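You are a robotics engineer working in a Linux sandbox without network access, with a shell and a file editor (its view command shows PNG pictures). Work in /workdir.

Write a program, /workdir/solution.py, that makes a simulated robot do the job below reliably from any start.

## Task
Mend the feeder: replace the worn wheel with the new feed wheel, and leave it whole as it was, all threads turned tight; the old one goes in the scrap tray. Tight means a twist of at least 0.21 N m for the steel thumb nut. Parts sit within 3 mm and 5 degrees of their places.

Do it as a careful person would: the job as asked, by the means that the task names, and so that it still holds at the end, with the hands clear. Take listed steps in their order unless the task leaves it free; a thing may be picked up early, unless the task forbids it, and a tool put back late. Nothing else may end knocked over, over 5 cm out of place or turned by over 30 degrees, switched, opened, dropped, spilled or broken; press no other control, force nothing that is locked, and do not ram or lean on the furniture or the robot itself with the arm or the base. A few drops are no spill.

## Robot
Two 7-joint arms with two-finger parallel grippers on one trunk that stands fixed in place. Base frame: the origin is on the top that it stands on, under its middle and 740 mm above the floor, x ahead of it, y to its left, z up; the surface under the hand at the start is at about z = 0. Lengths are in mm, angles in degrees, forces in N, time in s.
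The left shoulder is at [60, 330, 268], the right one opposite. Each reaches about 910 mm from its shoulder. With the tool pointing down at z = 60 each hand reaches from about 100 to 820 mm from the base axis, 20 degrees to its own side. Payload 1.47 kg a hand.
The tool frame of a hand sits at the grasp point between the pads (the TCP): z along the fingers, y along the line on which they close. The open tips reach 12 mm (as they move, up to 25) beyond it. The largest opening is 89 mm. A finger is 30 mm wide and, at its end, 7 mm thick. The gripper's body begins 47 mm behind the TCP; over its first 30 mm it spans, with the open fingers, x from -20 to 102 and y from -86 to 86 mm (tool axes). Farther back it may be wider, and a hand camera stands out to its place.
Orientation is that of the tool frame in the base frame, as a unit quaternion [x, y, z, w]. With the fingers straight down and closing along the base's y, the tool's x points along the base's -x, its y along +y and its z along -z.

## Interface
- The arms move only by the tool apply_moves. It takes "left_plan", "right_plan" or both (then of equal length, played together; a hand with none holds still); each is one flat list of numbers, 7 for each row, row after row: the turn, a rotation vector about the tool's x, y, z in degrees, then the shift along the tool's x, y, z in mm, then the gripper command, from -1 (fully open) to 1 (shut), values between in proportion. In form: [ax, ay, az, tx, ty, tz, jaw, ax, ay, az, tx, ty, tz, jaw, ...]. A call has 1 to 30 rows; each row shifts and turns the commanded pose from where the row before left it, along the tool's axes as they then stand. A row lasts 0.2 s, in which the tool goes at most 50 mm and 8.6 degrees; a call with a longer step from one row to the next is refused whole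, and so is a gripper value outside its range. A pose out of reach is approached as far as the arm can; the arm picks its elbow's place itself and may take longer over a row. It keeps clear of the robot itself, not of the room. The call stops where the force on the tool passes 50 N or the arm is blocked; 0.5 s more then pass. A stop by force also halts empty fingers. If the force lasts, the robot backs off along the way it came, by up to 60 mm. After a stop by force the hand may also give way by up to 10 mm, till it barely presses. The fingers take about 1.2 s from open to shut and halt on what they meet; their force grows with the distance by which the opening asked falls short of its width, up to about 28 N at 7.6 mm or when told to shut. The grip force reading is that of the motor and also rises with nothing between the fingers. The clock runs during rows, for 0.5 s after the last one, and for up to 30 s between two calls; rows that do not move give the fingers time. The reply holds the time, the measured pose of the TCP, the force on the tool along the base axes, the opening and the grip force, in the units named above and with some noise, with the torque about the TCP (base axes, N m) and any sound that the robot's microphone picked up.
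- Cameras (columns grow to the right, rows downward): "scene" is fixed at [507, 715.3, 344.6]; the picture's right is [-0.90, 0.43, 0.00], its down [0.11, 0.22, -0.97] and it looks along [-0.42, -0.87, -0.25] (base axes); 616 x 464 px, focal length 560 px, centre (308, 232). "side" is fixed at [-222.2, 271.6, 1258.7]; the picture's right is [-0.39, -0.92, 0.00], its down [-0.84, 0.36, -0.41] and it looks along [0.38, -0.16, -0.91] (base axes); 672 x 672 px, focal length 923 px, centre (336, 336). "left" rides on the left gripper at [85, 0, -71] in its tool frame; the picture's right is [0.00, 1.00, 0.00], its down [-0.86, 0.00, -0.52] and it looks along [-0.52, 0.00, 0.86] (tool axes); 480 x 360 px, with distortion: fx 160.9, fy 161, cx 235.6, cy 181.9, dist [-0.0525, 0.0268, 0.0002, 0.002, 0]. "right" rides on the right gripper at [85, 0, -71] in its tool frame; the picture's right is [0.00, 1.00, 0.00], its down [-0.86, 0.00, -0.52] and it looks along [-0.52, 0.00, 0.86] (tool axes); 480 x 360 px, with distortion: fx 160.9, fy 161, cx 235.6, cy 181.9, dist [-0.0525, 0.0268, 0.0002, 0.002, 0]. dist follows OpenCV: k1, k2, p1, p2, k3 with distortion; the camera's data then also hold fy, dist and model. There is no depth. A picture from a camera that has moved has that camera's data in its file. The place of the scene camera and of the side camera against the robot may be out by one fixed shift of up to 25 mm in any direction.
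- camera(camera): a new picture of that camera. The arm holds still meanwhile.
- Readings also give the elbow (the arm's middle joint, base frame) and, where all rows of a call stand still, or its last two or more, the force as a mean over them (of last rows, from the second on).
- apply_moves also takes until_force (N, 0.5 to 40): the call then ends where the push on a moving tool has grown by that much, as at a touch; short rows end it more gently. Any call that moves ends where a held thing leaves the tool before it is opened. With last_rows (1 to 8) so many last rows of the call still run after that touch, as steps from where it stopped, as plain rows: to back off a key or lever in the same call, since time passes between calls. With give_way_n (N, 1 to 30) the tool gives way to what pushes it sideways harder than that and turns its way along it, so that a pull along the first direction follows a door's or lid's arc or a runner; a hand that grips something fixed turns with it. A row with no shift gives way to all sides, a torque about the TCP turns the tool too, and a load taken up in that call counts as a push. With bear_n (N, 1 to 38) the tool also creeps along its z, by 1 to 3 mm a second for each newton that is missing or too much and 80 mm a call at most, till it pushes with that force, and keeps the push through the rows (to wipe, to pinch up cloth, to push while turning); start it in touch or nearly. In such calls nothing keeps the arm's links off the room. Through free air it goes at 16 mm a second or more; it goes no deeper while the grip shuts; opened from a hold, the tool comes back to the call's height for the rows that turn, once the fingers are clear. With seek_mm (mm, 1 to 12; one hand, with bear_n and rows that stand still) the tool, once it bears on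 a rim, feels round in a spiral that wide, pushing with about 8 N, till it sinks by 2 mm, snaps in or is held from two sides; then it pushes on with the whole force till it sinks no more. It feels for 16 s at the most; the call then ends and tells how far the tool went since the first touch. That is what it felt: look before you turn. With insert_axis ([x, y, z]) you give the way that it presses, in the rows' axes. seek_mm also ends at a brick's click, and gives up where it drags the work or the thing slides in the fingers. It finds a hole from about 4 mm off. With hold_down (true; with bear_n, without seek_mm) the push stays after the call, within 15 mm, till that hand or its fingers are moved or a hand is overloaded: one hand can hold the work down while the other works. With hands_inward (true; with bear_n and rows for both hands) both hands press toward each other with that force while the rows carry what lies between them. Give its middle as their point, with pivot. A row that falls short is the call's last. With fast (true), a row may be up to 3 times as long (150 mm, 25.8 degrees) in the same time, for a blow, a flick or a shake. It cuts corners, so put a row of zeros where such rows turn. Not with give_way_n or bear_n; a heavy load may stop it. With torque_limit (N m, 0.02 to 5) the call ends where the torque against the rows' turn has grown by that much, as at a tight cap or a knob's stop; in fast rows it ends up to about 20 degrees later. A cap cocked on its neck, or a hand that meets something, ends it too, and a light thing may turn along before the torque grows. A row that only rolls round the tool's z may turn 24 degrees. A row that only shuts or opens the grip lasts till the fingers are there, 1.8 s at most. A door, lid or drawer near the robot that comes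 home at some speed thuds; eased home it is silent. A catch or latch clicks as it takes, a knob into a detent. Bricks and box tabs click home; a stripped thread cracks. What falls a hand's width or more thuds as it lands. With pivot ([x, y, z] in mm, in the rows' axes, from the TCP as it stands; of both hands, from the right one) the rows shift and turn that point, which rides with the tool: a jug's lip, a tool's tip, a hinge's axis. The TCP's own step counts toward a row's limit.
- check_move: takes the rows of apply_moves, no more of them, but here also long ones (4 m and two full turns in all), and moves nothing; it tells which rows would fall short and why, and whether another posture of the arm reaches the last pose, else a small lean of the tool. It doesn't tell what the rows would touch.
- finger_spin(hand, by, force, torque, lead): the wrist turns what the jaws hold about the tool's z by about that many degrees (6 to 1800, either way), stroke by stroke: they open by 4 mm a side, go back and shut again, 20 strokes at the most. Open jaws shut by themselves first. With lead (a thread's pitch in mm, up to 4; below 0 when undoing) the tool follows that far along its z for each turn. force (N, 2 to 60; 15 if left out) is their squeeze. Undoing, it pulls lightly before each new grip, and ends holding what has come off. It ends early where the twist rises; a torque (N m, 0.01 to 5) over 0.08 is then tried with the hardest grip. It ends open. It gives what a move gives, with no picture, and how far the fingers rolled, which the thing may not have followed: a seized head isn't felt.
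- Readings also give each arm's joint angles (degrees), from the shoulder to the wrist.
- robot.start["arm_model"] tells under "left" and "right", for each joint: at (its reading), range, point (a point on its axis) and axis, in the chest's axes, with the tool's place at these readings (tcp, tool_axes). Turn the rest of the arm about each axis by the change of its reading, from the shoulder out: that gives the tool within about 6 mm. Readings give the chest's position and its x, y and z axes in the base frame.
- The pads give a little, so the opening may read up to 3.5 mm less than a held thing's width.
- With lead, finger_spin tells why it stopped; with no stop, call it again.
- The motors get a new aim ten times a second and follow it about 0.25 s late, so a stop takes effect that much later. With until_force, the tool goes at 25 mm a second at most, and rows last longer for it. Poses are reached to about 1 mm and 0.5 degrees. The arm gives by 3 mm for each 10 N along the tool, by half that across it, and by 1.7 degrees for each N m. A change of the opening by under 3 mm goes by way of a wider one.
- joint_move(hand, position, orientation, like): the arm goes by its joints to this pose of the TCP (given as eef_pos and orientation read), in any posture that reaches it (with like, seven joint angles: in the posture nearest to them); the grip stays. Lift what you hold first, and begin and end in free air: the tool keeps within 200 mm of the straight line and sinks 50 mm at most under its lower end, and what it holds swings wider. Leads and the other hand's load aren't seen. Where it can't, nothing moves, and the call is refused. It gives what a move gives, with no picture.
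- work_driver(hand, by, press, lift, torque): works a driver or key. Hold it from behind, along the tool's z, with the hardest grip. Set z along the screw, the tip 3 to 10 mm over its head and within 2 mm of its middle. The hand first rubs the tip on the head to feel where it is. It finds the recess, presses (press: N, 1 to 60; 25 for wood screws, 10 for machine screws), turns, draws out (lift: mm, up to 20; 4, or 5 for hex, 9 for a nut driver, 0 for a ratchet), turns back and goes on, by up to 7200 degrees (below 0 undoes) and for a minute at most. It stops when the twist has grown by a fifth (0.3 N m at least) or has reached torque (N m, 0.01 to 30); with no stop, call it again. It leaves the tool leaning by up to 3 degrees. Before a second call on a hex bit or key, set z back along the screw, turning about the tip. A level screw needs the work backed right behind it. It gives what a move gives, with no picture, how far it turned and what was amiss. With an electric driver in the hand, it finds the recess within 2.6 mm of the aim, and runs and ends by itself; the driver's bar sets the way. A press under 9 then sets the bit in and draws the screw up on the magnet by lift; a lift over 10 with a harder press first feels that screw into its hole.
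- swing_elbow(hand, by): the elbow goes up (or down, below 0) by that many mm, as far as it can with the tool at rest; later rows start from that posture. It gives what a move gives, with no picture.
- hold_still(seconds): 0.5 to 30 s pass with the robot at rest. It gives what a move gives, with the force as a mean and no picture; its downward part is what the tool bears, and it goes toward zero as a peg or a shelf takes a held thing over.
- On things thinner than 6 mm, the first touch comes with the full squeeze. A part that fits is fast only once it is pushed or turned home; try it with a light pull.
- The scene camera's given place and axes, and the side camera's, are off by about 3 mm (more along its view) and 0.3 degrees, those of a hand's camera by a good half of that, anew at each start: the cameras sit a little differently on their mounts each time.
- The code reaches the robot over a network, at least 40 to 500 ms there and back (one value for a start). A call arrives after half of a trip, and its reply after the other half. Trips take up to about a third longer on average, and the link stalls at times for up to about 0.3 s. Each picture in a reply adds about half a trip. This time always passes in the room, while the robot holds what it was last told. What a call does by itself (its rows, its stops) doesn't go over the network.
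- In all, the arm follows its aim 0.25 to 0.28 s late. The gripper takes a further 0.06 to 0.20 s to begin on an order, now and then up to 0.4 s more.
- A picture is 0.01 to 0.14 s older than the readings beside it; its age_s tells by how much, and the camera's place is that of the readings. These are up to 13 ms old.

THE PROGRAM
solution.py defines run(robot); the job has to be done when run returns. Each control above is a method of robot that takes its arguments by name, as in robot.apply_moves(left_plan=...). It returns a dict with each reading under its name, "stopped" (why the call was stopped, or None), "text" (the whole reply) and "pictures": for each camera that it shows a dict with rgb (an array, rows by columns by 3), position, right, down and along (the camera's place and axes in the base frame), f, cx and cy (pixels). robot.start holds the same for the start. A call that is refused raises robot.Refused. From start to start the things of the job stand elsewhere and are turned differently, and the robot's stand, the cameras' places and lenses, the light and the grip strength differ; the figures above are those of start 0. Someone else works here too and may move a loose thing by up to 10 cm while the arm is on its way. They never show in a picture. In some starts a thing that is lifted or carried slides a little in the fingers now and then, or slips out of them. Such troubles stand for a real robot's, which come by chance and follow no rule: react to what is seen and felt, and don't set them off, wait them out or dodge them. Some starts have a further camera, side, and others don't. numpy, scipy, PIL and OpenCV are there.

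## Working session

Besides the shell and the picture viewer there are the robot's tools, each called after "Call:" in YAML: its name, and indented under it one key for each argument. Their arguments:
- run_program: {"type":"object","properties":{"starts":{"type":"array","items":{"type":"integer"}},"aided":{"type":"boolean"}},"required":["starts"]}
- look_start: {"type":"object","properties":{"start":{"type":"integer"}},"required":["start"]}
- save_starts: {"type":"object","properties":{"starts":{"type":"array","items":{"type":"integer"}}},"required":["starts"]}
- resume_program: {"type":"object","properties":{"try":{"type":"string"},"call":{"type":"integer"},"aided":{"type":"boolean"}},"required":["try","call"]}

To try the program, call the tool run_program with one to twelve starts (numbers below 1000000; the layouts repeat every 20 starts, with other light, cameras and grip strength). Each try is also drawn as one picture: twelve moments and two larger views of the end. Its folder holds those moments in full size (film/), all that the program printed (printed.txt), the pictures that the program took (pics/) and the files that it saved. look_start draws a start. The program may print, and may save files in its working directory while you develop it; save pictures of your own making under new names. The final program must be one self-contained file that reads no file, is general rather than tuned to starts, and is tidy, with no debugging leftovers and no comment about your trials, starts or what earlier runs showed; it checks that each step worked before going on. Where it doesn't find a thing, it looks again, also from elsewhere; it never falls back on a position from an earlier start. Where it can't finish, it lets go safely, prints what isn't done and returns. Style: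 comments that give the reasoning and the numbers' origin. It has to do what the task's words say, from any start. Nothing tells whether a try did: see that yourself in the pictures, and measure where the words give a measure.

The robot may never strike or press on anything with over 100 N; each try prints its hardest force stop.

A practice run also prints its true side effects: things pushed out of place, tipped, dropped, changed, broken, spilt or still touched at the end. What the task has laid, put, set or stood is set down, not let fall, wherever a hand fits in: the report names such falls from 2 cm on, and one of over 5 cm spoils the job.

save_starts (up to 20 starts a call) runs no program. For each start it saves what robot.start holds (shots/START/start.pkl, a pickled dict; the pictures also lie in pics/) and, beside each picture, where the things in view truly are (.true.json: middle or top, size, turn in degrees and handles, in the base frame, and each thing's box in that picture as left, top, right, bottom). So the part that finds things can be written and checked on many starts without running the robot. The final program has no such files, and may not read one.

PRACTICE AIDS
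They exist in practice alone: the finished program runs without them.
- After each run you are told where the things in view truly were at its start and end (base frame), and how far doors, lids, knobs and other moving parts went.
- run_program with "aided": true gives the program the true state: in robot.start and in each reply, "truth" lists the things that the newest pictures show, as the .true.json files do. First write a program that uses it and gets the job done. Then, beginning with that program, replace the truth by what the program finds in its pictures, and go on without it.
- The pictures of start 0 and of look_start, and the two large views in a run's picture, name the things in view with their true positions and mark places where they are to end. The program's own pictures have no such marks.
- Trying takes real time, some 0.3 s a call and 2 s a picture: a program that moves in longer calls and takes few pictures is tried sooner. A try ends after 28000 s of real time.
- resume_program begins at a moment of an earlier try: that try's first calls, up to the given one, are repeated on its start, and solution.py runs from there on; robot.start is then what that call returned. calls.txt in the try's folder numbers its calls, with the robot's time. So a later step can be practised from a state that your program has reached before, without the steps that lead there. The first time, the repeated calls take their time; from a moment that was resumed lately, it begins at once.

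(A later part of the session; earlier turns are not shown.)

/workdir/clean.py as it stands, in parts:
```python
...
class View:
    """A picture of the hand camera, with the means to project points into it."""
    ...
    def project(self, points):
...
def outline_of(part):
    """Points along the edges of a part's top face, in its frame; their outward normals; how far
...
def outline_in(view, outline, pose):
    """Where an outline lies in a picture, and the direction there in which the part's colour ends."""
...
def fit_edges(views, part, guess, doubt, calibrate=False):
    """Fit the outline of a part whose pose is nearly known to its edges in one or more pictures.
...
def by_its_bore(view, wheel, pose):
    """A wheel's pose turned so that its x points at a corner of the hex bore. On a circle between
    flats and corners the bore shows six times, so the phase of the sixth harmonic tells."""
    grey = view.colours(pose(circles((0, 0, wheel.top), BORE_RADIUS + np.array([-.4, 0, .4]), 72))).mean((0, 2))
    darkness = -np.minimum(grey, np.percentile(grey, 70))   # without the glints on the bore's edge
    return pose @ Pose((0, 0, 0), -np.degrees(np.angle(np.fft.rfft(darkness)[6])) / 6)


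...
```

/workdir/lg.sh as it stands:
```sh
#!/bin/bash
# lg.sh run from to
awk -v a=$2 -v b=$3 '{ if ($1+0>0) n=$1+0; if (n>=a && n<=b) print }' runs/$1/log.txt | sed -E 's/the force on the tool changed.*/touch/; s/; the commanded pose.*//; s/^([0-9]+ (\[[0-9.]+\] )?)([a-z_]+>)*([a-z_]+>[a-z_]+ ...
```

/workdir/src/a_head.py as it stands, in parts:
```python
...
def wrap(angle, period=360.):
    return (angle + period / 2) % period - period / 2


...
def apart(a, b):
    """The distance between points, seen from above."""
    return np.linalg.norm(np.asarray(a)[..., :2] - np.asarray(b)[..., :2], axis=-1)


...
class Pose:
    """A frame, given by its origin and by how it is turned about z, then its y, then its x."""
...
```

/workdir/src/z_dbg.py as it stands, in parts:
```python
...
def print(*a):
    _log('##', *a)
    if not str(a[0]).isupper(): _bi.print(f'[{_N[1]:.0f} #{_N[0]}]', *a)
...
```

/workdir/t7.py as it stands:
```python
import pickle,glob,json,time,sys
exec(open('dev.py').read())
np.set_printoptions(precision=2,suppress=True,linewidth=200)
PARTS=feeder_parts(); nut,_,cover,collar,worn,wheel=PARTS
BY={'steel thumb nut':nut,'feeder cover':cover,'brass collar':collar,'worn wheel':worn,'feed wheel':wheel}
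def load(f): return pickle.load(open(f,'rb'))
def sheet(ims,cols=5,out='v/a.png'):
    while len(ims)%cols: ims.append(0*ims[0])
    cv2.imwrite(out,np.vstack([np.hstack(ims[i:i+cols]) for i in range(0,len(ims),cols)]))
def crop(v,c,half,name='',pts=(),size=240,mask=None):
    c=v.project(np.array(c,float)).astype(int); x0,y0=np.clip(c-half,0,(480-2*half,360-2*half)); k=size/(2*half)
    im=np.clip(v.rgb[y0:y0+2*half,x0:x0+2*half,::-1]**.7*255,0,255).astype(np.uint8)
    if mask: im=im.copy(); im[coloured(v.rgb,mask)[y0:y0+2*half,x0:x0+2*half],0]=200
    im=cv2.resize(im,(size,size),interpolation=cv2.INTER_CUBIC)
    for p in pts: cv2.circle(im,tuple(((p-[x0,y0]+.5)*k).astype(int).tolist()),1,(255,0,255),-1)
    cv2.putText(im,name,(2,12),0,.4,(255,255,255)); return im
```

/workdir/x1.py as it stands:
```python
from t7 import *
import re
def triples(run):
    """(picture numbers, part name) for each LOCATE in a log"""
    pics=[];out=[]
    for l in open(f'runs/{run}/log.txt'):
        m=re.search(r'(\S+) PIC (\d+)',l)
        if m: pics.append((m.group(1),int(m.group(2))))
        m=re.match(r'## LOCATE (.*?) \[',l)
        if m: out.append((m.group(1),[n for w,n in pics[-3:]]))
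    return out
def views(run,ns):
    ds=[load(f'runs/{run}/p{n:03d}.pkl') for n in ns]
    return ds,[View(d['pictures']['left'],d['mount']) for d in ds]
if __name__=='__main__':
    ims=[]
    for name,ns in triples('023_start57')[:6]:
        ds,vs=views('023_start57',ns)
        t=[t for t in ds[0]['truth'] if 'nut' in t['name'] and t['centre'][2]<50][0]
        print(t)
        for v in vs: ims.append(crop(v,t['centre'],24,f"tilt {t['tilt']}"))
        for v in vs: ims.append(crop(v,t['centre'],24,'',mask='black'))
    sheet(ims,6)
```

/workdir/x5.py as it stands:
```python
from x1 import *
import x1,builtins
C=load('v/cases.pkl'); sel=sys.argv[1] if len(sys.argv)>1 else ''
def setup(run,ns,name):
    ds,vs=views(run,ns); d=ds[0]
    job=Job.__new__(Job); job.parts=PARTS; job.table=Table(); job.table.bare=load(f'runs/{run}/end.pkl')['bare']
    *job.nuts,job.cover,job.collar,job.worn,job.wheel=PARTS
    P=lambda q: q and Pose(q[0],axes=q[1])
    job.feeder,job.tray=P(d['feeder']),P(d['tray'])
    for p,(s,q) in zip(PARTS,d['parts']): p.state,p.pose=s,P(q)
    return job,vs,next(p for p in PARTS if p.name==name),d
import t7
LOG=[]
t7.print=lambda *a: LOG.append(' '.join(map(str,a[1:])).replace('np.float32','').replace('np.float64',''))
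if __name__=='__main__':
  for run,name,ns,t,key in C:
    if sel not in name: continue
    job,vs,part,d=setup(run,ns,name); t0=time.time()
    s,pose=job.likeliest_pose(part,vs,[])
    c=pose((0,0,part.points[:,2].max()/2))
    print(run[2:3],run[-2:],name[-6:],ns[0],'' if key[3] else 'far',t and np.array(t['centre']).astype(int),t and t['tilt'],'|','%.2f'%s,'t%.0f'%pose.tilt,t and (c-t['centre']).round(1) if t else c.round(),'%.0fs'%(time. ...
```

View /workdir/v/a.png

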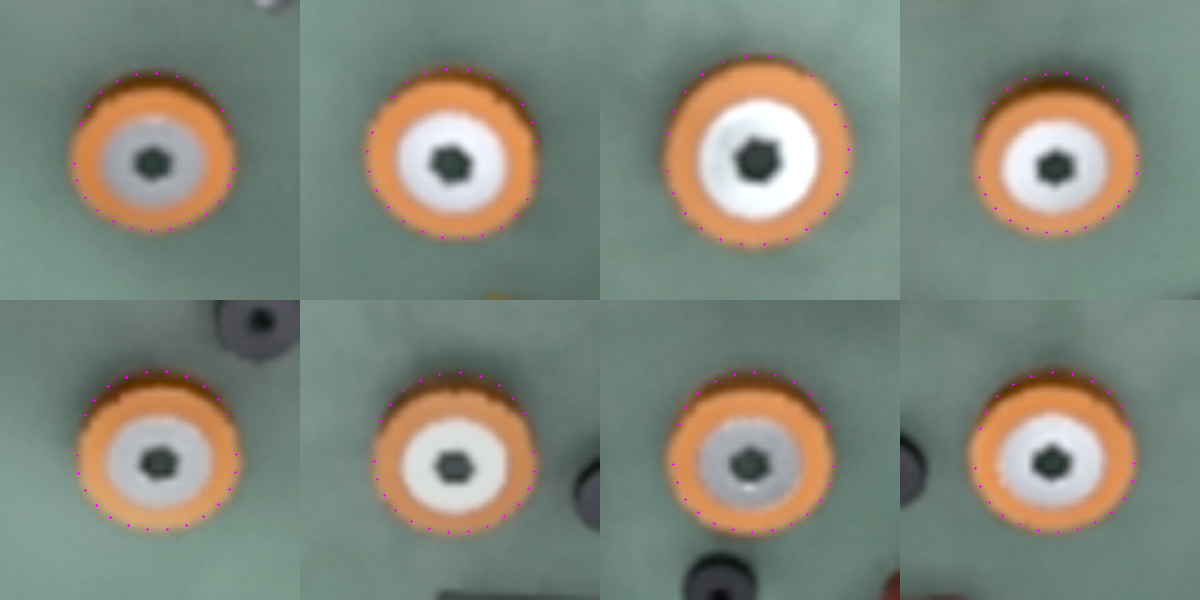

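```bash
cd /workdir && ./lg.sh 025_start76 477 535 210 | grep -v CHK | head -70; grep -n "measure_in_hand" runs/025_start76/log.txt | cut -c1-90
```

```text
478 [969.7] travel>move>_play2 [349.0, 3.2, 170.8] h-32.9 tl [ 0.1 -0.1] F [0.0, -1.3, -0.3] Tz -0.02 w 65.8 g 0.1  
479 pick_up>still_there>look PIC 72 [(' cover', 350, 410, 14, 16, 0), (' wheel', 351, 3, 9, -2, 180), ('collar', 199, 155, 9, -142, 0), ('collar', 373, 180, 75, -90, 0), ('mb nut', -36, 66, 8, -153, 0), ('mb nu
480 [972.1] pick_up>move>_play2 [349.8, 2.6, 76.6] h-32.5 tl [-0.  -0.1] F [0.2, 0.1, 1.1] Tz -0.02 w 65.8 g 0.0  
481 pick_up>still_there>look PIC 73 [(' cover', 350, 410, 14, 16, 0), (' wheel', 351, 3, 9, -2, 180), ('collar', 199, 155, 9, -142, 0), ('collar', 373, 180, 75, -90, 0), ('mb nut', -36, 66, 8, -153, 0), ('mb nu
482 [974.0] settle>move>_play2 [351.8, 2.5, 49.3] h-31.6 tl [-0.1 -0.1] F [0.6, 0.0, 0.7] Tz 0.02 w 65.8 g 0.1  
483 [975.2] settle>move>_play2 [351.3, 3.6, 49.9] h-31.6 tl [-0.  -0.1] F [-0.4, -0.3, 0.2] Tz -0.02 w 65.8 g 0.1  
484 [977.7] reach_round>feel>_play2 [350.4, 4.4, 24.2] h-31.6 tl [-0.  -0.1] F [0.2, -0.1, -0.9] Tz -0.01 w 65.8 g 0.2  
485 [978.8] settle>move>_play2 [351.2, 2.8, 26.7] h-31.6 tl [-0.  -0.1] F [0.6, 0.4, 1.1] Tz 0.0 w 65.8 g 0.1  
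486 [981.1] close_on>jaws>_play2 [351.1, 3.0, 26.9] h-31.6 tl [-0.  -0.1] F [0.6, 0.0, -0.8] Tz -0.03 w 51.8 g 27.2  
487 [982.6] take>feel>_play2 [350.8, 2.9, 39.4] h-31.6 tl [-0.  -0.1] F [-0.4, 0.7, -1.7] Tz -0.01 w 51.8 g 27.1  
488 [984.8] rise>move>_play2 [350.3, 3.6, 167.3] h-31.7 tl [-0.2  0.3] F [-0.3, -0.1, -1.7] Tz 0.01 w 51.6 g 26.6  
489 [987.4] travel>move>_play2 [320.9, 179.9, 171.4] h-0.0 tl [ 0.2 -0.3] F [0.0, 0.0, -2.8] Tz -0.01 w 51.6 g 27.2  
490 put_on>measure_in_hand>look PIC 74 [(' cover', 350, 410, 14, 16, 0), (' wheel', 321, 180, 153, 25, 180), ('collar', 373, 180, 75, -90, 0), ('mb nut', -36, 66, 8, -153, 0), ('mb nut', 99, 266, 8, -152, 0), (
## Trouble: the feed wheel has shifted in the fingers.
491 [989.2] recover>jaws>_play2 [321.1, 180.2, 171.8] h-0.1 tl [ 0.2 -0.3] F [0.0, 0.2, -1.7] Tz -0.02 w 51.6 g 26.5  
492 [991.2] unfold>unfold>_play2 [320.5, 178.6, 350.5] h-0.1 tl [ 0.1 -0.2] F [-0.4, 0.0, -1.6] Tz 0.0 w 51.6 g 26.7  
493 [992.3] unfold>unfold>_play2 [321.2, 180.3, 350.6] h-0.1 tl [ 0.3 -0.3] F [-0.7, -0.3, -1.4] Tz -0.02 w 51.6 g 26.7  
494 [993.8] recover>unfold>unfold [289.9, 100.0, 350.7] h0.0 tl [0.2 0.1] F [0.3, -0.1, -0.8] Tz 0.0 w 51.6 g 27.2  
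496 [996.6] travel>move>_play2 [349.8, 3.7, 349.0] h-48.1 tl [-0.3 -0.1] F [0.4, 0.4, -0.9] Tz -0.01 w 51.6 g 26.9  
497 [999.1] travel>move>_play2 [350.8, 5.1, 170.2] h-48.5 tl [ 0.2 -0.2] F [-0.3, -0.4, -0.9] Tz -0.01 w 51.6 g 27.2  
498 [1001.0] set_down>move>_play2 [348.3, 7.0, 60.3] h-48.4 tl [ 0. -0.] F [-0.4, -0.1, -1.8] Tz -0.01 w 51.6 g 27.4  
499 [1005.0] set_down>feel>_play2 [349.6, 6.8, 27.7] h-48.4 tl [ 0. -0.] F [0.4, 1.2, 0.1] Tz 0.04 w 51.6 g 27.1 STOP row 15 (left hand): touch
500 [1006.6] set_down>feel>_play2 [349.6, 6.8, 27.7] h-48.5 tl [ 0. -0.] F [0.0, 0.2, -0.9] Tz -0.01 w 51.6 g 26.6 STOP row 3 (left hand): touch
501 [1008.1] set_down>jaws>_play2 [349.6, 6.8, 27.6] h-48.5 tl [ 0. -0.] F [0.8, -0.5, -0.7] Tz -0.01 w 65.8 g 0.1  
502 [1009.9] rise>move>_play2 [348.0, 7.6, 167.9] h-48.5 tl [ 0.1 -0. ] F [-0.4, 0.6, -0.7] Tz -0.01 w 65.8 g 0.0  
504 [1014.4] travel>move>_play2 [315.0, -9.4, 172.0] h197.1 tl [0.2 0.1] F [0.0, 0.3, -0.4] Tz 0.01 w 88.8 g 0.0  
505 locate>views_round>look PIC 75 []
507 [1018.3] travel>move>_play2 [350.7, -33.0, 171.5] h268.9 tl [-0.4  0.2] F [0.2, 0.5, 0.1] Tz 0.01 w 88.8 g 0.0  
508 locate>views_round>look PIC 76 []
510 [1022.6] travel>move>_play2 [388.9, 0.1, 170.8] h-5.2 tl [-0.  -0.3] F [0.6, 0.0, -0.1] Tz 0.0 w 88.8 g 0.0  
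511 locate>views_round>look PIC 77 []
513 [1026.5] travel>move>_play2 [370.0, 42.8, 172.0] h67.2 tl [0.1 0.2] F [-0.6, -0.8, -0.1] Tz 0.03 w 88.8 g 0.0  
514 locate>views_round>look PIC 78 []
## SEARCH 0.77 161 [(np.float64(0.7), 0, 0), (np.float64(0.33), 90, -1)]
## LOCATE feed wheel [348.9    7.27   9.  ] 0 0 0.7
516 [1036.0] travel>move>_play2 [346.1, 6.8, 171.7] h-48.8 tl [ 0.1 -0. ] F [-0.2, 0.4, -0.1] Tz -0.04 w 66.1 g 0.0  
517 pick_up>still_there>look PIC 79 []
518 [1038.4] pick_up>move>_play2 [348.2, 6.5, 77.2] h-48.2 tl [-0.2  0.2] F [-0.1, -0.7, 0.1] Tz -0.02 w 66.1 g 0.1  
519 pick_up>still_there>look PIC 80 []
520 [1040.3] settle>move>_play2 [349.5, 8.2, 48.3] h-47.1 tl [ 0.  -0.3] F [0.7, 0.2, 0.0] Tz -0.02 w 66.1 g 0.1  
521 [1041.5] settle>move>_play2 [350.8, 6.9, 49.3] h-46.5 tl [ 0. -0.] F [-0.7, 0.4, -0.4] Tz 0.04 w 66.1 g 0.0  
522 [1042.6] settle>move>_play2 [349.1, 6.4, 49.1] h-47.0 tl [-0.1  0. ] F [0.2, -0.1, -0.1] Tz -0.02 w 66.1 g 0.1  
523 [1043.7] settle>move>_play2 [350.7, 7.0, 49.0] h-47.0 tl [-0.1  0. ] F [-0.5, -0.4, -0.7] Tz 0.01 w 66.1 g 0.1  
524 [1046.3] reach_round>feel>_play2 [349.9, 6.7, 26.6] h-47.0 tl [-0.1  0. ] F [-0.5, 0.1, -0.3] Tz 0.0 w 66.1 g 0.0  
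525 [1048.5] close_on>jaws>_play2 [349.8, 6.6, 26.9] h-47.0 tl [-0.1  0. ] F [0.8, 0.3, -0.5] Tz -0.03 w 51.8 g 27.1  
526 [1050.0] take>feel>_play2 [350.4, 6.7, 38.3] h-47.0 tl [-0.1  0. ] F [-0.2, 0.8, -1.0] Tz 0.0 w 51.8 g 27.4  
527 [1052.2] rise>move>_play2 [350.2, 7.0, 169.2] h-47.2 tl [ 0.1 -0. ] F [0.3, 0.3, -1.9] Tz -0.02 w 51.8 g 27.1  
528 [1054.7] travel>move>_play2 [318.3, 181.3, 169.2] h0.1 tl [ 0.1 -0.1] F [-1.1, -0.1, -1.6] Tz -0.02 w 51.8 g 27.2  
529 put_on>measure_in_hand>look PIC 81 [(' cover', 350, 410, 14, 16, 0), (' wheel', 317, 181, 151, 23, 180), ('collar', 373, 180, 75, -90, 0), ('mb nut', -36, 66, 8, -153, 0), ('mb nut', 99, 266, 8, -152, 0), (
## Trouble: the feed wheel has shifted in the fingers.
530 [1056.5] recover>jaws>_play2 [318.3, 181.0, 169.0] h0.0 tl [ 0.  -0.1] F [0.2, -0.8, -1.6] Tz -0.03 w 51.8 g 27.2  
531 [1058.5] unfold>unfold>_play2 [316.9, 179.6, 350.2] h0.0 tl [0. 0.] F [0.6, -0.1, -1.6] Tz -0.03 w 51.8 g 27.2  
532 [1059.6] unfold>unfold>_play2 [320.1, 181.4, 350.9] h0.0 tl [ 0.  -0.1] F [0.7, -1.1, -1.9] Tz 0.0 w 51.8 g 27.3  
533 [1061.7] recover>unfold>unfold [289.9, 100.5, 349.9] h-0.0 tl [ 0.1 -0.1] F [-0.1, -0.4, -1.5] Tz 0.01 w 51.8 g 27.7  
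535 [1064.6] travel>move>_play2 [351.9, 5.0, 348.3] h-48.4 tl [-0.1  0.3] F [1.1, -0.2, -0.8] Tz 0.0 w 51.8 g 27.5  
467:490 put_on>measure_in_hand>look PIC 74 [(' cover', 350, 410, 14, 16, 0), (' wheel', 32
503:529 put_on>measure_in_hand>look PIC 81 [(' cover', 350, 410, 14, 16, 0), (' wheel', 31
537:566 put_on>measure_in_hand>look PIC 88 [(' cover', 350, 410, 14, 16, 0), (' wheel', 32
573:605 put_on>measure_in_hand>look PIC 95 [(' cover', 350, 410, 14, 16, 0), (' wheel', 32
636:675 put_on>measure_in_hand>look PIC 106 [(' cover', 350, 410, 14, 16, 0), (' wheel', 3
717:757 put_on>measure_in_hand>look PIC 119 [(' cover', 344, 182, 151, -90, 0), (' wheel',
```

```bash
cd /workdir && cat > y2.py <<'E'
from x5 import *
ims=[]
for run,ns in (('025_start76',[72,73,74,81,88,106]),):
    ds,vs=views(run,ns)
    for d,v in zip(ds,vs):
        P=lambda q: q and Pose(q[0],axes=q[1])
        hand=Pose(d['pose'][0],axes=d['pose'][1])
        t=[t for t in d['truth'] if t['name']=='feed wheel'][0]
        guess=Pose(np.array(t['centre'])-(0,0,9))
        pose,found,_=fit_edges([v],wheel,guess,(3,3,3,4,4,0))
        p2=by_its_bore(v,wheel,pose)
        print(t['centre'],t['yaw'],pose.place,round(pose.tilt,1),round(found,2),round(wrap(p2.yaw,60),1),round(wrap(p2.yaw-hand.yaw,60),1))
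        px,_=outline_in(v,outline_of(wheel),pose)
        ims.append(crop(v,t['centre'],60,'',px,400))
sheet(ims,3)
E
python3 y2.py
```

```text
[351.0, 3.0, 9.0] -2.0 [351.38   3.12   0.91] 0.4 0.81 27.9 0.8
[351.0, 3.0, 9.0] -2.0 [352.27   2.84   1.09] 0.8 0.95 28.9 1.4
[321.0, 180.0, 153.0] 25.0 [321.69 180.72 143.8 ] 0.6 0.9 -8.3 -8.3
[317.0, 181.0, 151.0] 23.0 [318.02 181.72 141.6 ] 0.3 0.86 -9.1 -9.2
[321.0, 181.0, 152.0] 24.0 [321.88 181.33 143.12] 0.2 0.9 -8.0 -7.9
[318.0, 180.0, 153.0] -30.0 [318.47 180.75 143.65] 0.2 0.91 -0.5 -0.8
```

View /workdir/v/a.png

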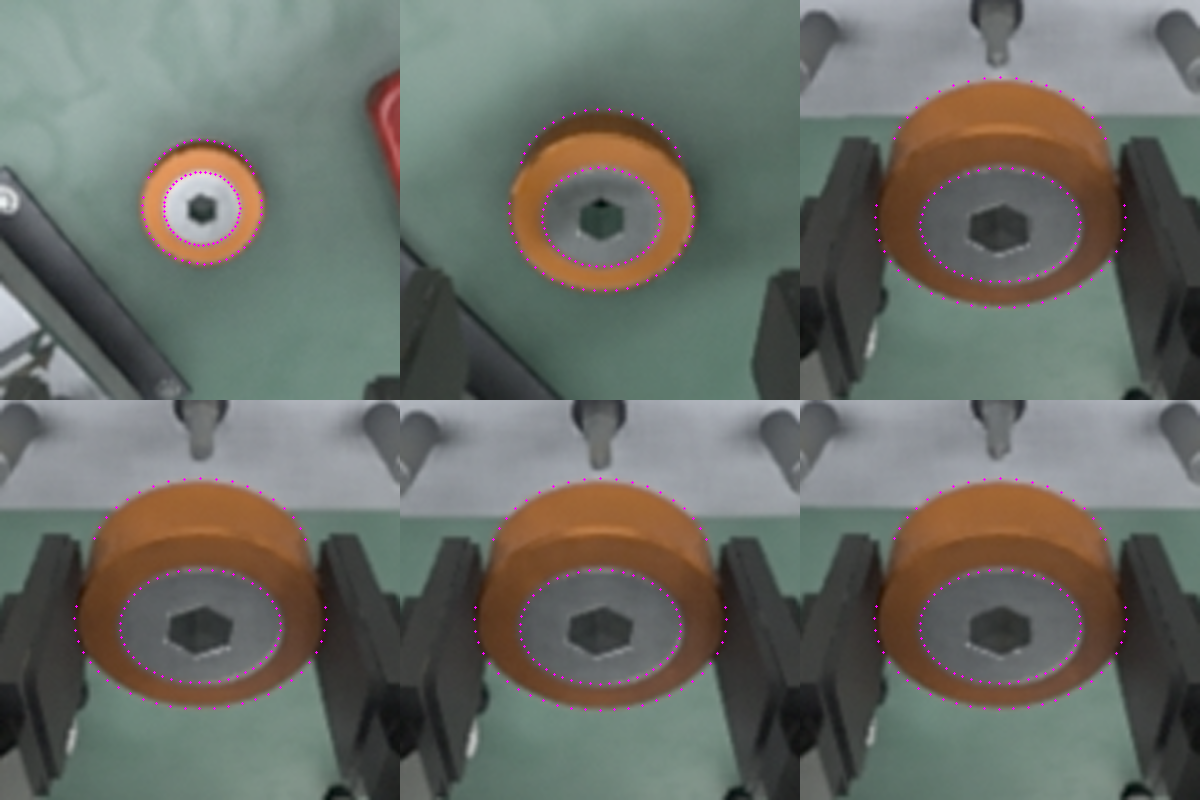

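```bash
cd /workdir && tail -32 runs/025_start74/log.txt | cut -c1-230; echo; grep -n -B14 -A6 "did not get to" runs/025_start63/log.txt | grep -v PIC | cut -c1-230; echo; grep -n -B14 -A22 "did not get to" runs/025_start71/log.txt | grep -v PIC| cut -c1-230
```

```text
565 [1122.4] recover>unfold>unfold>_play2 [373.2, 53.0, 350.3] h-14.6 tl [14.4 -3.9] F [-1.0, 0.0, -1.4] Tz -0.04 w 50.8 g 27.2  
566 [1124.0] recover>unfold>unfold>_play2 [298.8, 117.9, 351.6] h-14.8 tl [14.5 -4. ] F [-0.7, -0.8, -1.5] Tz 0.02 w 50.8 g 27.0  
567 recover>unfold>unfold joint_move REFUSED it found no way there; nothing moved
## Trouble: it found no way there; nothing moved.
568 [1125.5] recover>jaws>_play2 [298.9, 117.8, 351.2] h-14.6 tl [14.4 -3.8] F [0.5, -0.2, -1.0] Tz -0.03 w 50.8 g 27.3  
569 [1126.7] recover>unfold>unfold>_play2 [298.9, 117.8, 351.1] h-14.6 tl [14.4 -3.8] F [-0.4, -0.3, -1.2] Tz -0.03 w 50.8 g 27.9  
570 [1127.8] recover>unfold>unfold>_play2 [298.9, 117.8, 351.1] h-14.6 tl [14.4 -3.8] F [1.1, 0.3, -0.4] Tz 0.02 w 50.8 g 27.2  
571 recover>unfold>unfold joint_move REFUSED it found no way there; nothing moved
## Trouble: it found no way there; nothing moved.
572 [1129.4] recover>jaws>_play2 [298.9, 117.8, 351.2] h-14.6 tl [14.4 -3.8] F [-0.4, -0.1, -2.2] Tz -0.04 w 50.8 g 27.3  
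573 [1130.5] recover>unfold>unfold>_play2 [298.9, 117.8, 351.1] h-14.6 tl [14.4 -3.8] F [-0.2, -0.4, -1.4] Tz -0.01 w 50.8 g 27.5  
574 [1131.6] recover>unfold>unfold>_play2 [298.9, 117.8, 351.1] h-14.6 tl [14.4 -3.8] F [0.2, -0.8, -2.0] Tz -0.01 w 50.8 g 27.9  
575 recover>unfold>unfold joint_move REFUSED it found no way there; nothing moved
## Trouble: it found no way there; nothing moved.
576 [1133.2] recover>jaws>_play2 [298.9, 117.8, 351.1] h-14.6 tl [14.4 -3.8] F [-0.1, -0.4, -0.6] Tz 0.01 w 50.8 g 27.4  
577 [1134.3] recover>unfold>unfold>_play2 [298.9, 117.8, 351.1] h-14.6 tl [14.4 -3.8] F [-0.3, 0.0, -1.5] Tz 0.0 w 50.8 g 27.2  
578 [1135.5] recover>unfold>unfold>_play2 [298.9, 117.8, 351.2] h-14.6 tl [14.4 -3.8] F [0.5, 0.2, -1.3] Tz 0.01 w 50.8 g 27.5  
579 recover>unfold>unfold joint_move REFUSED it found no way there; nothing moved
## Trouble: it found no way there; nothing moved.
580 [1137.0] recover>jaws>_play2 [298.9, 117.8, 351.1] h-14.6 tl [14.4 -3.8] F [0.6, 0.7, -1.9] Tz -0.03 w 50.8 g 26.9  
581 [1138.2] recover>unfold>unfold>_play2 [298.9, 117.8, 351.1] h-14.6 tl [14.4 -3.8] F [-0.1, -0.4, -1.5] Tz -0.05 w 50.8 g 27.1  
582 [1139.3] recover>unfold>unfold>_play2 [298.9, 117.8, 351.1] h-14.6 tl [14.4 -3.8] F [0.2, 0.0, -1.4] Tz -0.01 w 50.8 g 27.1  
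583 recover>unfold>unfold joint_move REFUSED it found no way there; nothing moved
## Trouble: it found no way there; nothing moved.
585 [1142.3] let_go>park>carry_over>travel>move>_play2 [381.5, 50.6, 351.1] h-41.5 tl [-3.2  2.8] F [-0.8, -1.3, -0.7] Tz -0.01 w 50.8 g 27.2  
586 [1144.8] let_go>park>carry_over>travel>move>_play2 [381.4, 48.2, 169.2] h-41.3 tl [-3.1  2.9] F [0.2, 0.1, -1.3] Tz 0.01 w 50.8 g 27.2  
587 [1146.8] let_go>park>set_down>move>_play2 [379.5, 51.1, 58.3] h-40.9 tl [-3.3  2.7] F [-0.7, 0.2, -2.3] Tz 0.02 w 50.8 g 27.4  
588 [1150.0] let_go>park>set_down>feel>_play2 [379.3, 49.2, 34.1] h-40.9 tl [-3.5  2.8] F [-0.2, -0.5, -1.8] Tz -0.01 w 50.8 g 27.9 STOP row 11 (left hand): the force on the tool changed by as much as was asked; the commanded pose
589 [1151.4] let_go>park>set_down>feel>_play2 [379.5, 49.0, 34.2] h-40.9 tl [-3.5  2.8] F [-0.5, -0.2, -2.2] Tz 0.02 w 50.8 g 27.3 STOP row 2 (left hand): the force on the tool changed by as much as was asked; the commanded pose n
590 [1152.9] let_go>park>set_down>jaws>_play2 [380.5, 49.2, 34.4] h-40.9 tl [-3.5  2.8] F [-0.3, -1.0, -0.9] Tz 0.0 w 66.2 g 0.1  
591 [1154.7] let_go>park>set_down>rise>move>_play2 [378.0, 49.2, 170.9] h-40.9 tl [-3.2  2.6] F [-0.5, 0.0, 0.1] Tz -0.05 w 66.2 g 0.0  
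## Not done: put on the feed wheel; put on the collar; put on the cover; screw on the first thumb nut; screw on the second thumb nut; tighten the first thumb nut; tighten the second thumb nut.

330-349 take_off>park>carry_over>choose>reaches CHK : row 4, 5, 6, 7, 8 (row 4: joint 2, 4 at its end (1 is at the shoulder); short by 5
331-350 take_off>park>carry_over>choose>reaches CHK : row 6, 7, 8, 9, 10, 11 (row 6: joint 2, 4 at its end (1 is at the shoulder); short
332-351 take_off>park>carry_over>choose>reaches CHK : row 8, 9, 10 (row 8: joint 2, 4 at its end (1 is at the shoulder); short by 9.0 mm
333-352 take_off>park>carry_over>choose>reaches CHK : row 5, 6, 7, 8, 9 (row 5: joint 2, 4 at its end (1 is at the shoulder); short by 8
334-353 take_off>park>carry_over>choose>reaches CHK : row 5, 6, 7, 8 (row 5: joint 2, 4 at its end (1 is at the shoulder); short by 26.0
335-354 take_off>park>carry_over>choose>reaches CHK : row 6, 7, 8, 9, 10, 11 (row 6: joint 2, 4 at its end (1 is at the shoulder); short
336-355 take_off>park>carry_over>choose>reaches CHK : row 5, 6, 7, 8, 9, 10 (row 5: joint 2, 4 at its end (1 is at the shoulder); short 
337-356 take_off>park>carry_over>choose>reaches CHK : row 4, 5, 6, 7 (row 4: joint 2, 4 at its end (1 is at the shoulder); short by 28.0
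338-358 [576.2] take_off>park>carry_over>travel>move>_play2 [174.1, 497.8, 171.6] h104.4 tl [-12.   47.2] F [0.1, 0.0, -0.7] Tz 0.0 w 20.5 g 28.4  
339-359 [578.2] take_off>park>set_down>move>_play2 [173.7, 500.3, 59.5] h104.3 tl [-12.  47.] F [-0.4, -0.5, 0.4] Tz 0.01 w 20.5 g 28.1  
340-360 [582.0] take_off>park>set_down>feel>_play2 [174.9, 498.1, 26.3] h104.2 tl [-12.  47.] F [0.4, -0.4, 2.0] Tz 0.0 w 20.5 g 28.4 STOP row 16 (left hand): the force on the tool changed by as much as was asked; the commanded po
341-361 [583.2] take_off>park>set_down>feel>_play2 [174.8, 498.1, 26.3] h104.3 tl [-12.2  47. ] F [-0.7, -0.2, 1.4] Tz -0.03 w 20.5 g 27.8 STOP row 3 (left hand): the force on the tool changed by as much as was asked; the commande
342-362 [584.4] take_off>park>set_down>jaws>_play2 [173.9, 498.6, 26.1] h104.3 tl [-12.2  46.9] F [0.0, -0.2, 0.0] Tz 0.0 w 35.7 g 0.1  
343-363 [585.6] take_off>park>set_down>rise>move>_play2 [173.3, 498.1, 84.9] h104.3 tl [-12.1  46.9] F [0.1, -0.2, -0.3] Tz 0.01 w 35.7 g 0.0  {'left hand out of reach, approached as far as the arm can': "row 2 (row 2: the arm wou
344:## Trouble: the left arm did not get to [174. 499. 170.]: it fell short.
345-364 [590.1] recover>feel>_play2 [174.0, 499.2, 170.2] h104.3 tl [-12.1  46.9] F [0.2, 0.0, -0.1] Tz 0.02 w 35.7 g 0.0  
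346-365 [591.8] recover>unfold>unfold>_play2 [173.5, 498.8, 351.4] h104.3 tl [-12.1  46.9] F [-0.9, -0.3, 0.2] Tz 0.05 w 35.7 g 0.0  
347-366 [592.6] recover>unfold>unfold>_play2 [188.8, 521.2, 351.2] h104.5 tl [-12.4  46.8] F [0.0, -0.1, -0.3] Tz 0.02 w 35.7 g 0.1  
348-367 [595.0] recover>unfold>unfold [289.5, 100.0, 350.4] h-0.1 tl [-0.3  0.2] F [-0.5, 0.5, -0.9] Tz -0.05 w 35.7 g 0.1  
349-369 [598.9] take_off>locate>views_round>travel>move>_play2 [194.8, 480.0, 348.6] h-61.8 tl [ 0.3 -0.3] F [-0.6, 0.2, 0.6] Tz 0.01 w 88.7 g 0.1  
350-370 [600.5] take_off>locate>views_round>travel>move>_play2 [197.8, 479.7, 169.8] h-62.3 tl [-0.   0.2] F [-0.1, 0.3, 0.5] Tz -0.02 w 88.7 g 0.1  
--
477-514 [826.7] scrap>lift_off>take>reach_round>settle>move>_play2 [119.2, 130.3, 74.5] h-0.2 tl [ 0.2 -0.5] F [-0.8, -0.4, 0.2] Tz 0.01 w 65.9 g 0.1  
478-515 [828.6] scrap>lift_off>take>close_on>jaws>_play2 [119.1, 130.4, 74.3] h0.2 tl [ 0.2 -0.3] F [0.1, -1.0, 0.3] Tz 0.02 w 52.1 g 27.2  
479-516 [831.8] scrap>lift_off>take>feel>_play2 [118.8, 131.4, 126.1] h0.1 tl [ 0.2 -0.3] F [0.3, 0.2, -1.9] Tz 0.02 w 52.1 g 27.4  
480-517 [832.8] scrap>carry_over>choose>rise>move>_play2 [119.8, 132.0, 169.8] h0.2 tl [ 0.3 -0.1] F [0.0, -0.1, -1.2] Tz 0.0 w 52.1 g 27.0  
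481-519 [836.8] scrap>carry_over>travel>move>_play2 [179.3, -226.4, 169.5] h-28.2 tl [ 0.1 -0.3] F [1.3, -0.6, -1.7] Tz 0.05 w 52.1 g 27.1  
483-522 [837.9] scrap>carry_over>travel>move>_play2 [178.1, -237.7, 169.9] h-27.3 tl [ 0.2 -0.3] F [0.5, -0.2, -0.5] Tz 0.04 w 52.1 g 27.2  
485-524 [838.8] scrap>travel>move>_play2 [177.4, -238.2, 170.3] h-26.9 tl [0.6 0.1] F [-0.4, -0.1, -1.0] Tz 0.01 w 52.1 g 27.8  
486-525 [840.4] scrap>set_down>move>_play2 [176.6, -240.1, 63.1] h-26.9 tl [-0.1 -0.1] F [0.0, -0.1, -1.2] Tz 0.0 w 52.1 g 27.5  
487-526 [844.0] scrap>set_down>feel>_play2 [178.0, -239.7, 30.3] h-26.9 tl [-0.1 -0.1] F [-0.4, -0.1, -1.0] Tz -0.01 w 52.1 g 27.5 STOP row 15 (left hand): the force on the tool changed by as much as was asked; the commanded pose 
488-527 [845.5] scrap>set_down>feel>_play2 [178.1, -239.7, 30.1] h-26.9 tl [-0.1 -0.4] F [0.8, 0.2, 1.5] Tz 0.01 w 52.1 g 27.4 STOP row 4 (left hand): the force on the tool changed by as much as was asked; the commanded pose now l
489-528 [846.6] scrap>set_down>jaws>_play2 [178.0, -238.3, 30.4] h-26.9 tl [-0.2  0.2] F [-0.3, 0.8, -0.1] Tz 0.02 w 66.0 g 0.1  
490-529 [847.2] scrap>set_down>rise>move>_play2 [178.0, -238.4, 30.4] h-26.9 tl [-0.2  0.2] F [0.2, 0.3, -0.3] Tz -0.02 w 66.0 g 0.1 STOP row 1 (left hand): the arm was blocked (arm near the robot's body); the commanded pose is no
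491:## Trouble: the left arm did not get to [ 178. -238.  170.]: stopped in row 1 (left hand): the arm was blocked (arm near the robot's body); the commanded pose is now the measured one.
492-530 [853.4] recover>feel>_play2 [178.1, -238.9, 170.3] h-26.9 tl [-0.2  0.2] F [0.4, 0.3, -0.3] Tz 0.04 w 66.0 g 0.0  
493-531 [855.2] recover>unfold>unfold>_play2 [176.8, -240.0, 349.4] h-27.0 tl [-0.2  0.1] F [-0.1, -0.1, -0.4] Tz 0.0 w 66.0 g 0.1  
494-532 [857.3] recover>unfold>unfold>_play2 [127.5, 15.6, 351.1] h-26.9 tl [-0.2  0.1] F [-0.1, -0.8, -0.3] Tz 0.01 w 66.0 g 0.0  
495-533 [859.0] recover>unfold>unfold [290.3, 100.0, 349.8] h-0.1 tl [ 0. -0.] F [-0.6, 0.5, 0.2] Tz 0.02 w 66.0 g 0.1  
496-534 scrap>pick_up>choose>reaches CHK : row 10 (row 10: the arm would meet the robot's body; short by 6.0 mm and 0.0 degre
497-536 [861.9] scrap>pick_up>travel>move>_play2 [178.8, -240.8, 349.5] h33.0 tl [0.1 0. ] F [-0.9, -0.4, -0.1] Tz 0.04 w 66.0 g 0.0  

106-109 take_off>rescue>choose>reaches CHK : row 6, 7, 8, 9, 10 (row 6: joint 2, 4 at its end (1 is at the shoulder); short by 
107-110 take_off>rescue>choose>reaches CHK : row 6, 7, 8, 9 (row 6: joint 2, 4 at its end (1 is at the shoulder); short by 5.0 
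108-111 take_off>rescue>choose>reaches CHK : row 6, 7, 8, 9, 10, 11 (row 6: joint 2, 4 at its end (1 is at the shoulder); short
109-112 take_off>rescue>choose>reaches CHK : row 7, 8, 9, 10, 11 (row 7: joint 2, 4 at its end (1 is at the shoulder); short by
110-113 take_off>rescue>choose>reaches CHK : row 6, 7 (row 6: joint 1, 4 at its end (1 is at the shoulder); short by 7.0 mm and
111-114 take_off>rescue>choose>reaches CHK : row 6, 7, 8, 9, 10, 11 (row 6: joint 2, 4 at its end (1 is at the shoulder); short
112-115 take_off>rescue>choose>reaches CHK : row 6, 7, 8 (row 6: joint 1, 4 at its end (1 is at the shoulder); short by 4.0 mm 
113-116 take_off>rescue>choose>reaches CHK : row 6, 7, 8, 9, 10 (row 6: joint 2, 4 at its end (1 is at the shoulder); short by 
114-117 take_off>rescue>choose>reaches CHK : row 7, 8, 9, 10 (row 7: joint 2, 4 at its end (1 is at the shoulder); short by 6.0
115-118 take_off>rescue>choose>reaches CHK : row 6, 7, 8, 9 (row 6: joint 2, 4 at its end (1 is at the shoulder); short by 5.0 
116-120 [184.0] take_off>rescue>travel>move>_play2 [127.3, 136.0, 170.7] h26.0 tl [-25.8 -12.7] F [0.1, -0.5, -0.1] Tz 0.0 w 42.0 g 0.1  
117-121 [186.4] take_off>rescue>take>reach_round>settle>move>_play2 [64.5, 107.0, 52.4] h25.9 tl [-25.8 -12.2] F [-0.4, 0.4, -0.5] Tz 0.04 w 42.0 g 0.1  
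118-122 [187.2] take_off>rescue>take>reach_round>settle>move>_play2 [65.5, 107.4, 52.4] h26.0 tl [-26.  -12.7] F [0.5, -0.2, -0.3] Tz 0.03 w 42.0 g 0.1  
119-123 [189.5] take_off>rescue>take>reach_round>feel>_play2 [63.4, 106.6, 47.9] h26.0 tl [-25.9 -12.7] F [0.4, 1.2, -0.1] Tz 0.01 w 42.0 g 0.1  
120:## Trouble: the left arm did not get to [ 55. 102.  32.]: it fell short.
121-124 [195.9] recover>feel>_play2 [127.5, 137.4, 170.7] h26.0 tl [-25.9 -12.7] F [1.0, -0.7, -0.5] Tz -0.04 w 42.0 g 0.0  
122-125 [197.4] recover>unfold>unfold>_play2 [127.8, 136.9, 351.0] h26.1 tl [-25.8 -12.7] F [-0.3, -0.2, 0.9] Tz -0.01 w 42.0 g 0.1  
123-126 [198.2] recover>unfold>unfold>_play2 [135.3, 112.8, 350.6] h25.8 tl [-26.  -12.5] F [0.1, -0.8, 0.5] Tz 0.01 w 42.0 g 0.1  
124-127 [199.8] recover>unfold>unfold [289.8, 100.0, 350.8] h-0.2 tl [-0.  -0.2] F [0.1, 0.1, 0.1] Tz 0.0 w 42.0 g 0.1  
125-128 take_off>rescue>choose>reaches CHK : row 9, 10, 11 (row 9: the arm would meet the robot's body; short by 19.0 mm and 4.
126-129 take_off>rescue>choose>reaches CHK : row 8, 9 (row 8: joint 1, 4 at its end (1 is at the shoulder); short by 29.0 mm an
127-130 take_off>rescue>choose>reaches CHK : row 12 (row 12: joint 2, 4 at its end (1 is at the shoulder); short by 94.0 mm and
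128-131 take_off>rescue>choose>reaches CHK : row 10, 11, 12 (row 10: the arm would meet the robot's body; short by 17.0 mm and 
129-132 take_off>rescue>choose>reaches CHK : row 10, 11, 12 (row 10: the arm would meet the robot's body; short by 18.0 mm and 
130-134 [206.2] take_off>rescue>travel>move>_play2 [60.2, 103.7, 350.1] h206.2 tl [-36.5 -17.6] F [0.0, -0.7, -0.1] Tz 0.03 w 42.0 g 0.0  
131-135 [207.7] take_off>rescue>travel>move>_play2 [61.2, 104.0, 170.0] h206.0 tl [-36.4 -17.9] F [-0.1, 0.9, 0.1] Tz -0.02 w 42.0 g 0.0  
132-136 [208.9] take_off>rescue>take>reach_round>settle>move>_play2 [61.5, 104.8, 52.2] h205.9 tl [-36.4 -17.9] F [-0.5, 0.2, 0.2] Tz -0.03 w 42.0 g 0.1  
133-137 [211.1] take_off>rescue>take>reach_round>feel>_play2 [62.8, 104.7, 29.6] h206.1 tl [-36.2 -18. ] F [-0.3, -0.1, 0.1] Tz 0.0 w 42.0 g 0.2  
134-138 [211.8] take_off>rescue>take>reach_round>settle>move>_play2 [59.9, 104.8, 31.6] h206.1 tl [-36.3 -17.7] F [0.0, -0.4, -0.7] Tz -0.02 w 42.0 g 0.1  
135-139 [212.6] take_off>rescue>take>reach_round>settle>move>_play2 [61.4, 104.9, 30.8] h205.8 tl [-36.7 -17.6] F [0.0, 1.0, -0.6] Tz -0.01 w 42.0 g 0.0  
136-140 [213.7] take_off>rescue>take>close_on>jaws>_play2 [61.4, 105.0, 30.8] h205.8 tl [-36.6 -17.5] F [0.1, -0.1, 0.7] Tz 0.01 w 28.0 g 20.7  
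137-141 [220.3] take_off>rescue>take>feel>_play2 [62.3, 104.6, 145.4] h205.8 tl [-36.6 -17.5] F [-0.2, 0.0, -0.4] Tz -0.01 w 28.0 g 20.5  
138-142 [221.0] take_off>rescue>take>feel>_play2 [62.0, 104.6, 148.9] h205.7 tl [-36.6 -17.5] F [-0.8, -0.2, -0.1] Tz 0.0 w 28.0 g 20.5  
139-143 [221.8] take_off>park>carry_over>choose>rise>move>_play2 [62.5, 105.0, 170.8] h205.7 tl [-36.6 -17.5] F [-0.1, -1.1, -1.5] Tz -0.04 w 28.0 g 20.9  
140-145 [225.3] take_off>park>carry_over>travel>move>_play2 [172.4, 58.5, 169.4] h254.8 tl [ 4.2 16. ] F [-0.8, 0.5, -0.4] Tz -0.02 w 0.0 g 17.3 STOP row 14 (left hand): the held thing left the tool; the commanded pose is now the 
141-## Trouble: the part slipped in the fingers.
142-146 [226.1] recover>jaws>_play2 [173.3, 60.0, 169.5] h255.1 tl [ 4.1 15.9] F [0.4, -0.1, 0.2] Tz -0.04 w 0.0 g 17.7  
```

```bash
cd /workdir && ls runs/025_start73 | grep -v pkl | head -20; ls runs/025_start73/film | head -20; cat > y3.py <<'E'
from x5 import *
ims=[]
for run,c in (('025_start73',(75,288)),('025_start60',(25,-34)),('025_start66',(254,531)),('025_start77',(493,113))):
    best=[]
    for f in sorted(glob.glob(f'runs/{run}/p*.pkl')):
        d=load(f)
        ts=[t for t in d.get('truth',[]) if 'nut' in t['name'] and apart(t['centre'],c)<25]
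        if ts: best.append((apart(d['pictures']['left']['position'],c)+d['pose'][0][2]*.5,f,ts[0]))
    best.sort(key=lambda b:b[0]); print(run,len(best),best[:1])
    seen=[]
    for _,f,t in best:
        d=load(f)
        if any(np.linalg.norm(d['pose'][0]-p)<10 for p in seen): continue
        seen.append(d['pose'][0]); v=View(d['pictures']['left'],d['mount'])
        ims.append(crop(v,t['centre'],50,run[-2:]+f[-8:],[v.project(np.array(t['centre']))],300))
        if len(seen)==4: break
    while len(ims)%4: ims.append(np.zeros((300,300,3),np.uint8))
sheet(ims,4)
E
python3 y3.py
```

```text
calls.txt
film
film.png
log.txt
pics
printed.txt
solution.py
00_0s.png
01_41s.png
02_89s.png
03_130s.png
04_193s.png
05_273s.png
06_420s.png
07_598s.png
08_745s.png
09_874s.png
10_1084s.png
11_1244s.png
025_start73 150 [(np.float64(241.5833297728405), 'runs/025_start73/p092.pkl', {'name': 'steel thumb nut', 'centre': [75.0, 288.0, 8.0], 'size': [28.0, 28.0, 16.0], 'yaw': 9.0, 'tilt': 0, 'foot_top_z': [0.0, 16.0]})]
025_start60 150 [(np.float64(154.24035307758487), 'runs/025_start60/p006.pkl', {'name': 'steel thumb nut', 'centre': [25.0, -34.0, 8.0], 'size': [28.0, 28.0, 16.0], 'yaw': 41.0, 'tilt': 180, 'foot_top_z': [0.0, 16.0]})]
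025_start66 150 [(np.float64(244.7900451863875), 'runs/025_start66/p010.pkl', {'name': 'steel thumb nut', 'centre': [254.0, 531.0, 8.0], 'size': [28.0, 28.0, 16.0], 'yaw': -134.0, 'tilt': 0, 'foot_top_z': [0.0, 16.0]})]
025_start77 24 [(np.float64(116.90782649753886), 'runs/025_start77/p045.pkl', {'name': 'steel thumb nut', 'centre': [483.0, 104.0, 12.0], 'size': [28.0, 28.0, 16.0], 'yaw': -176.0, 'tilt': 61, 'foot_top_z': [-8.0, 32.0]})]
```

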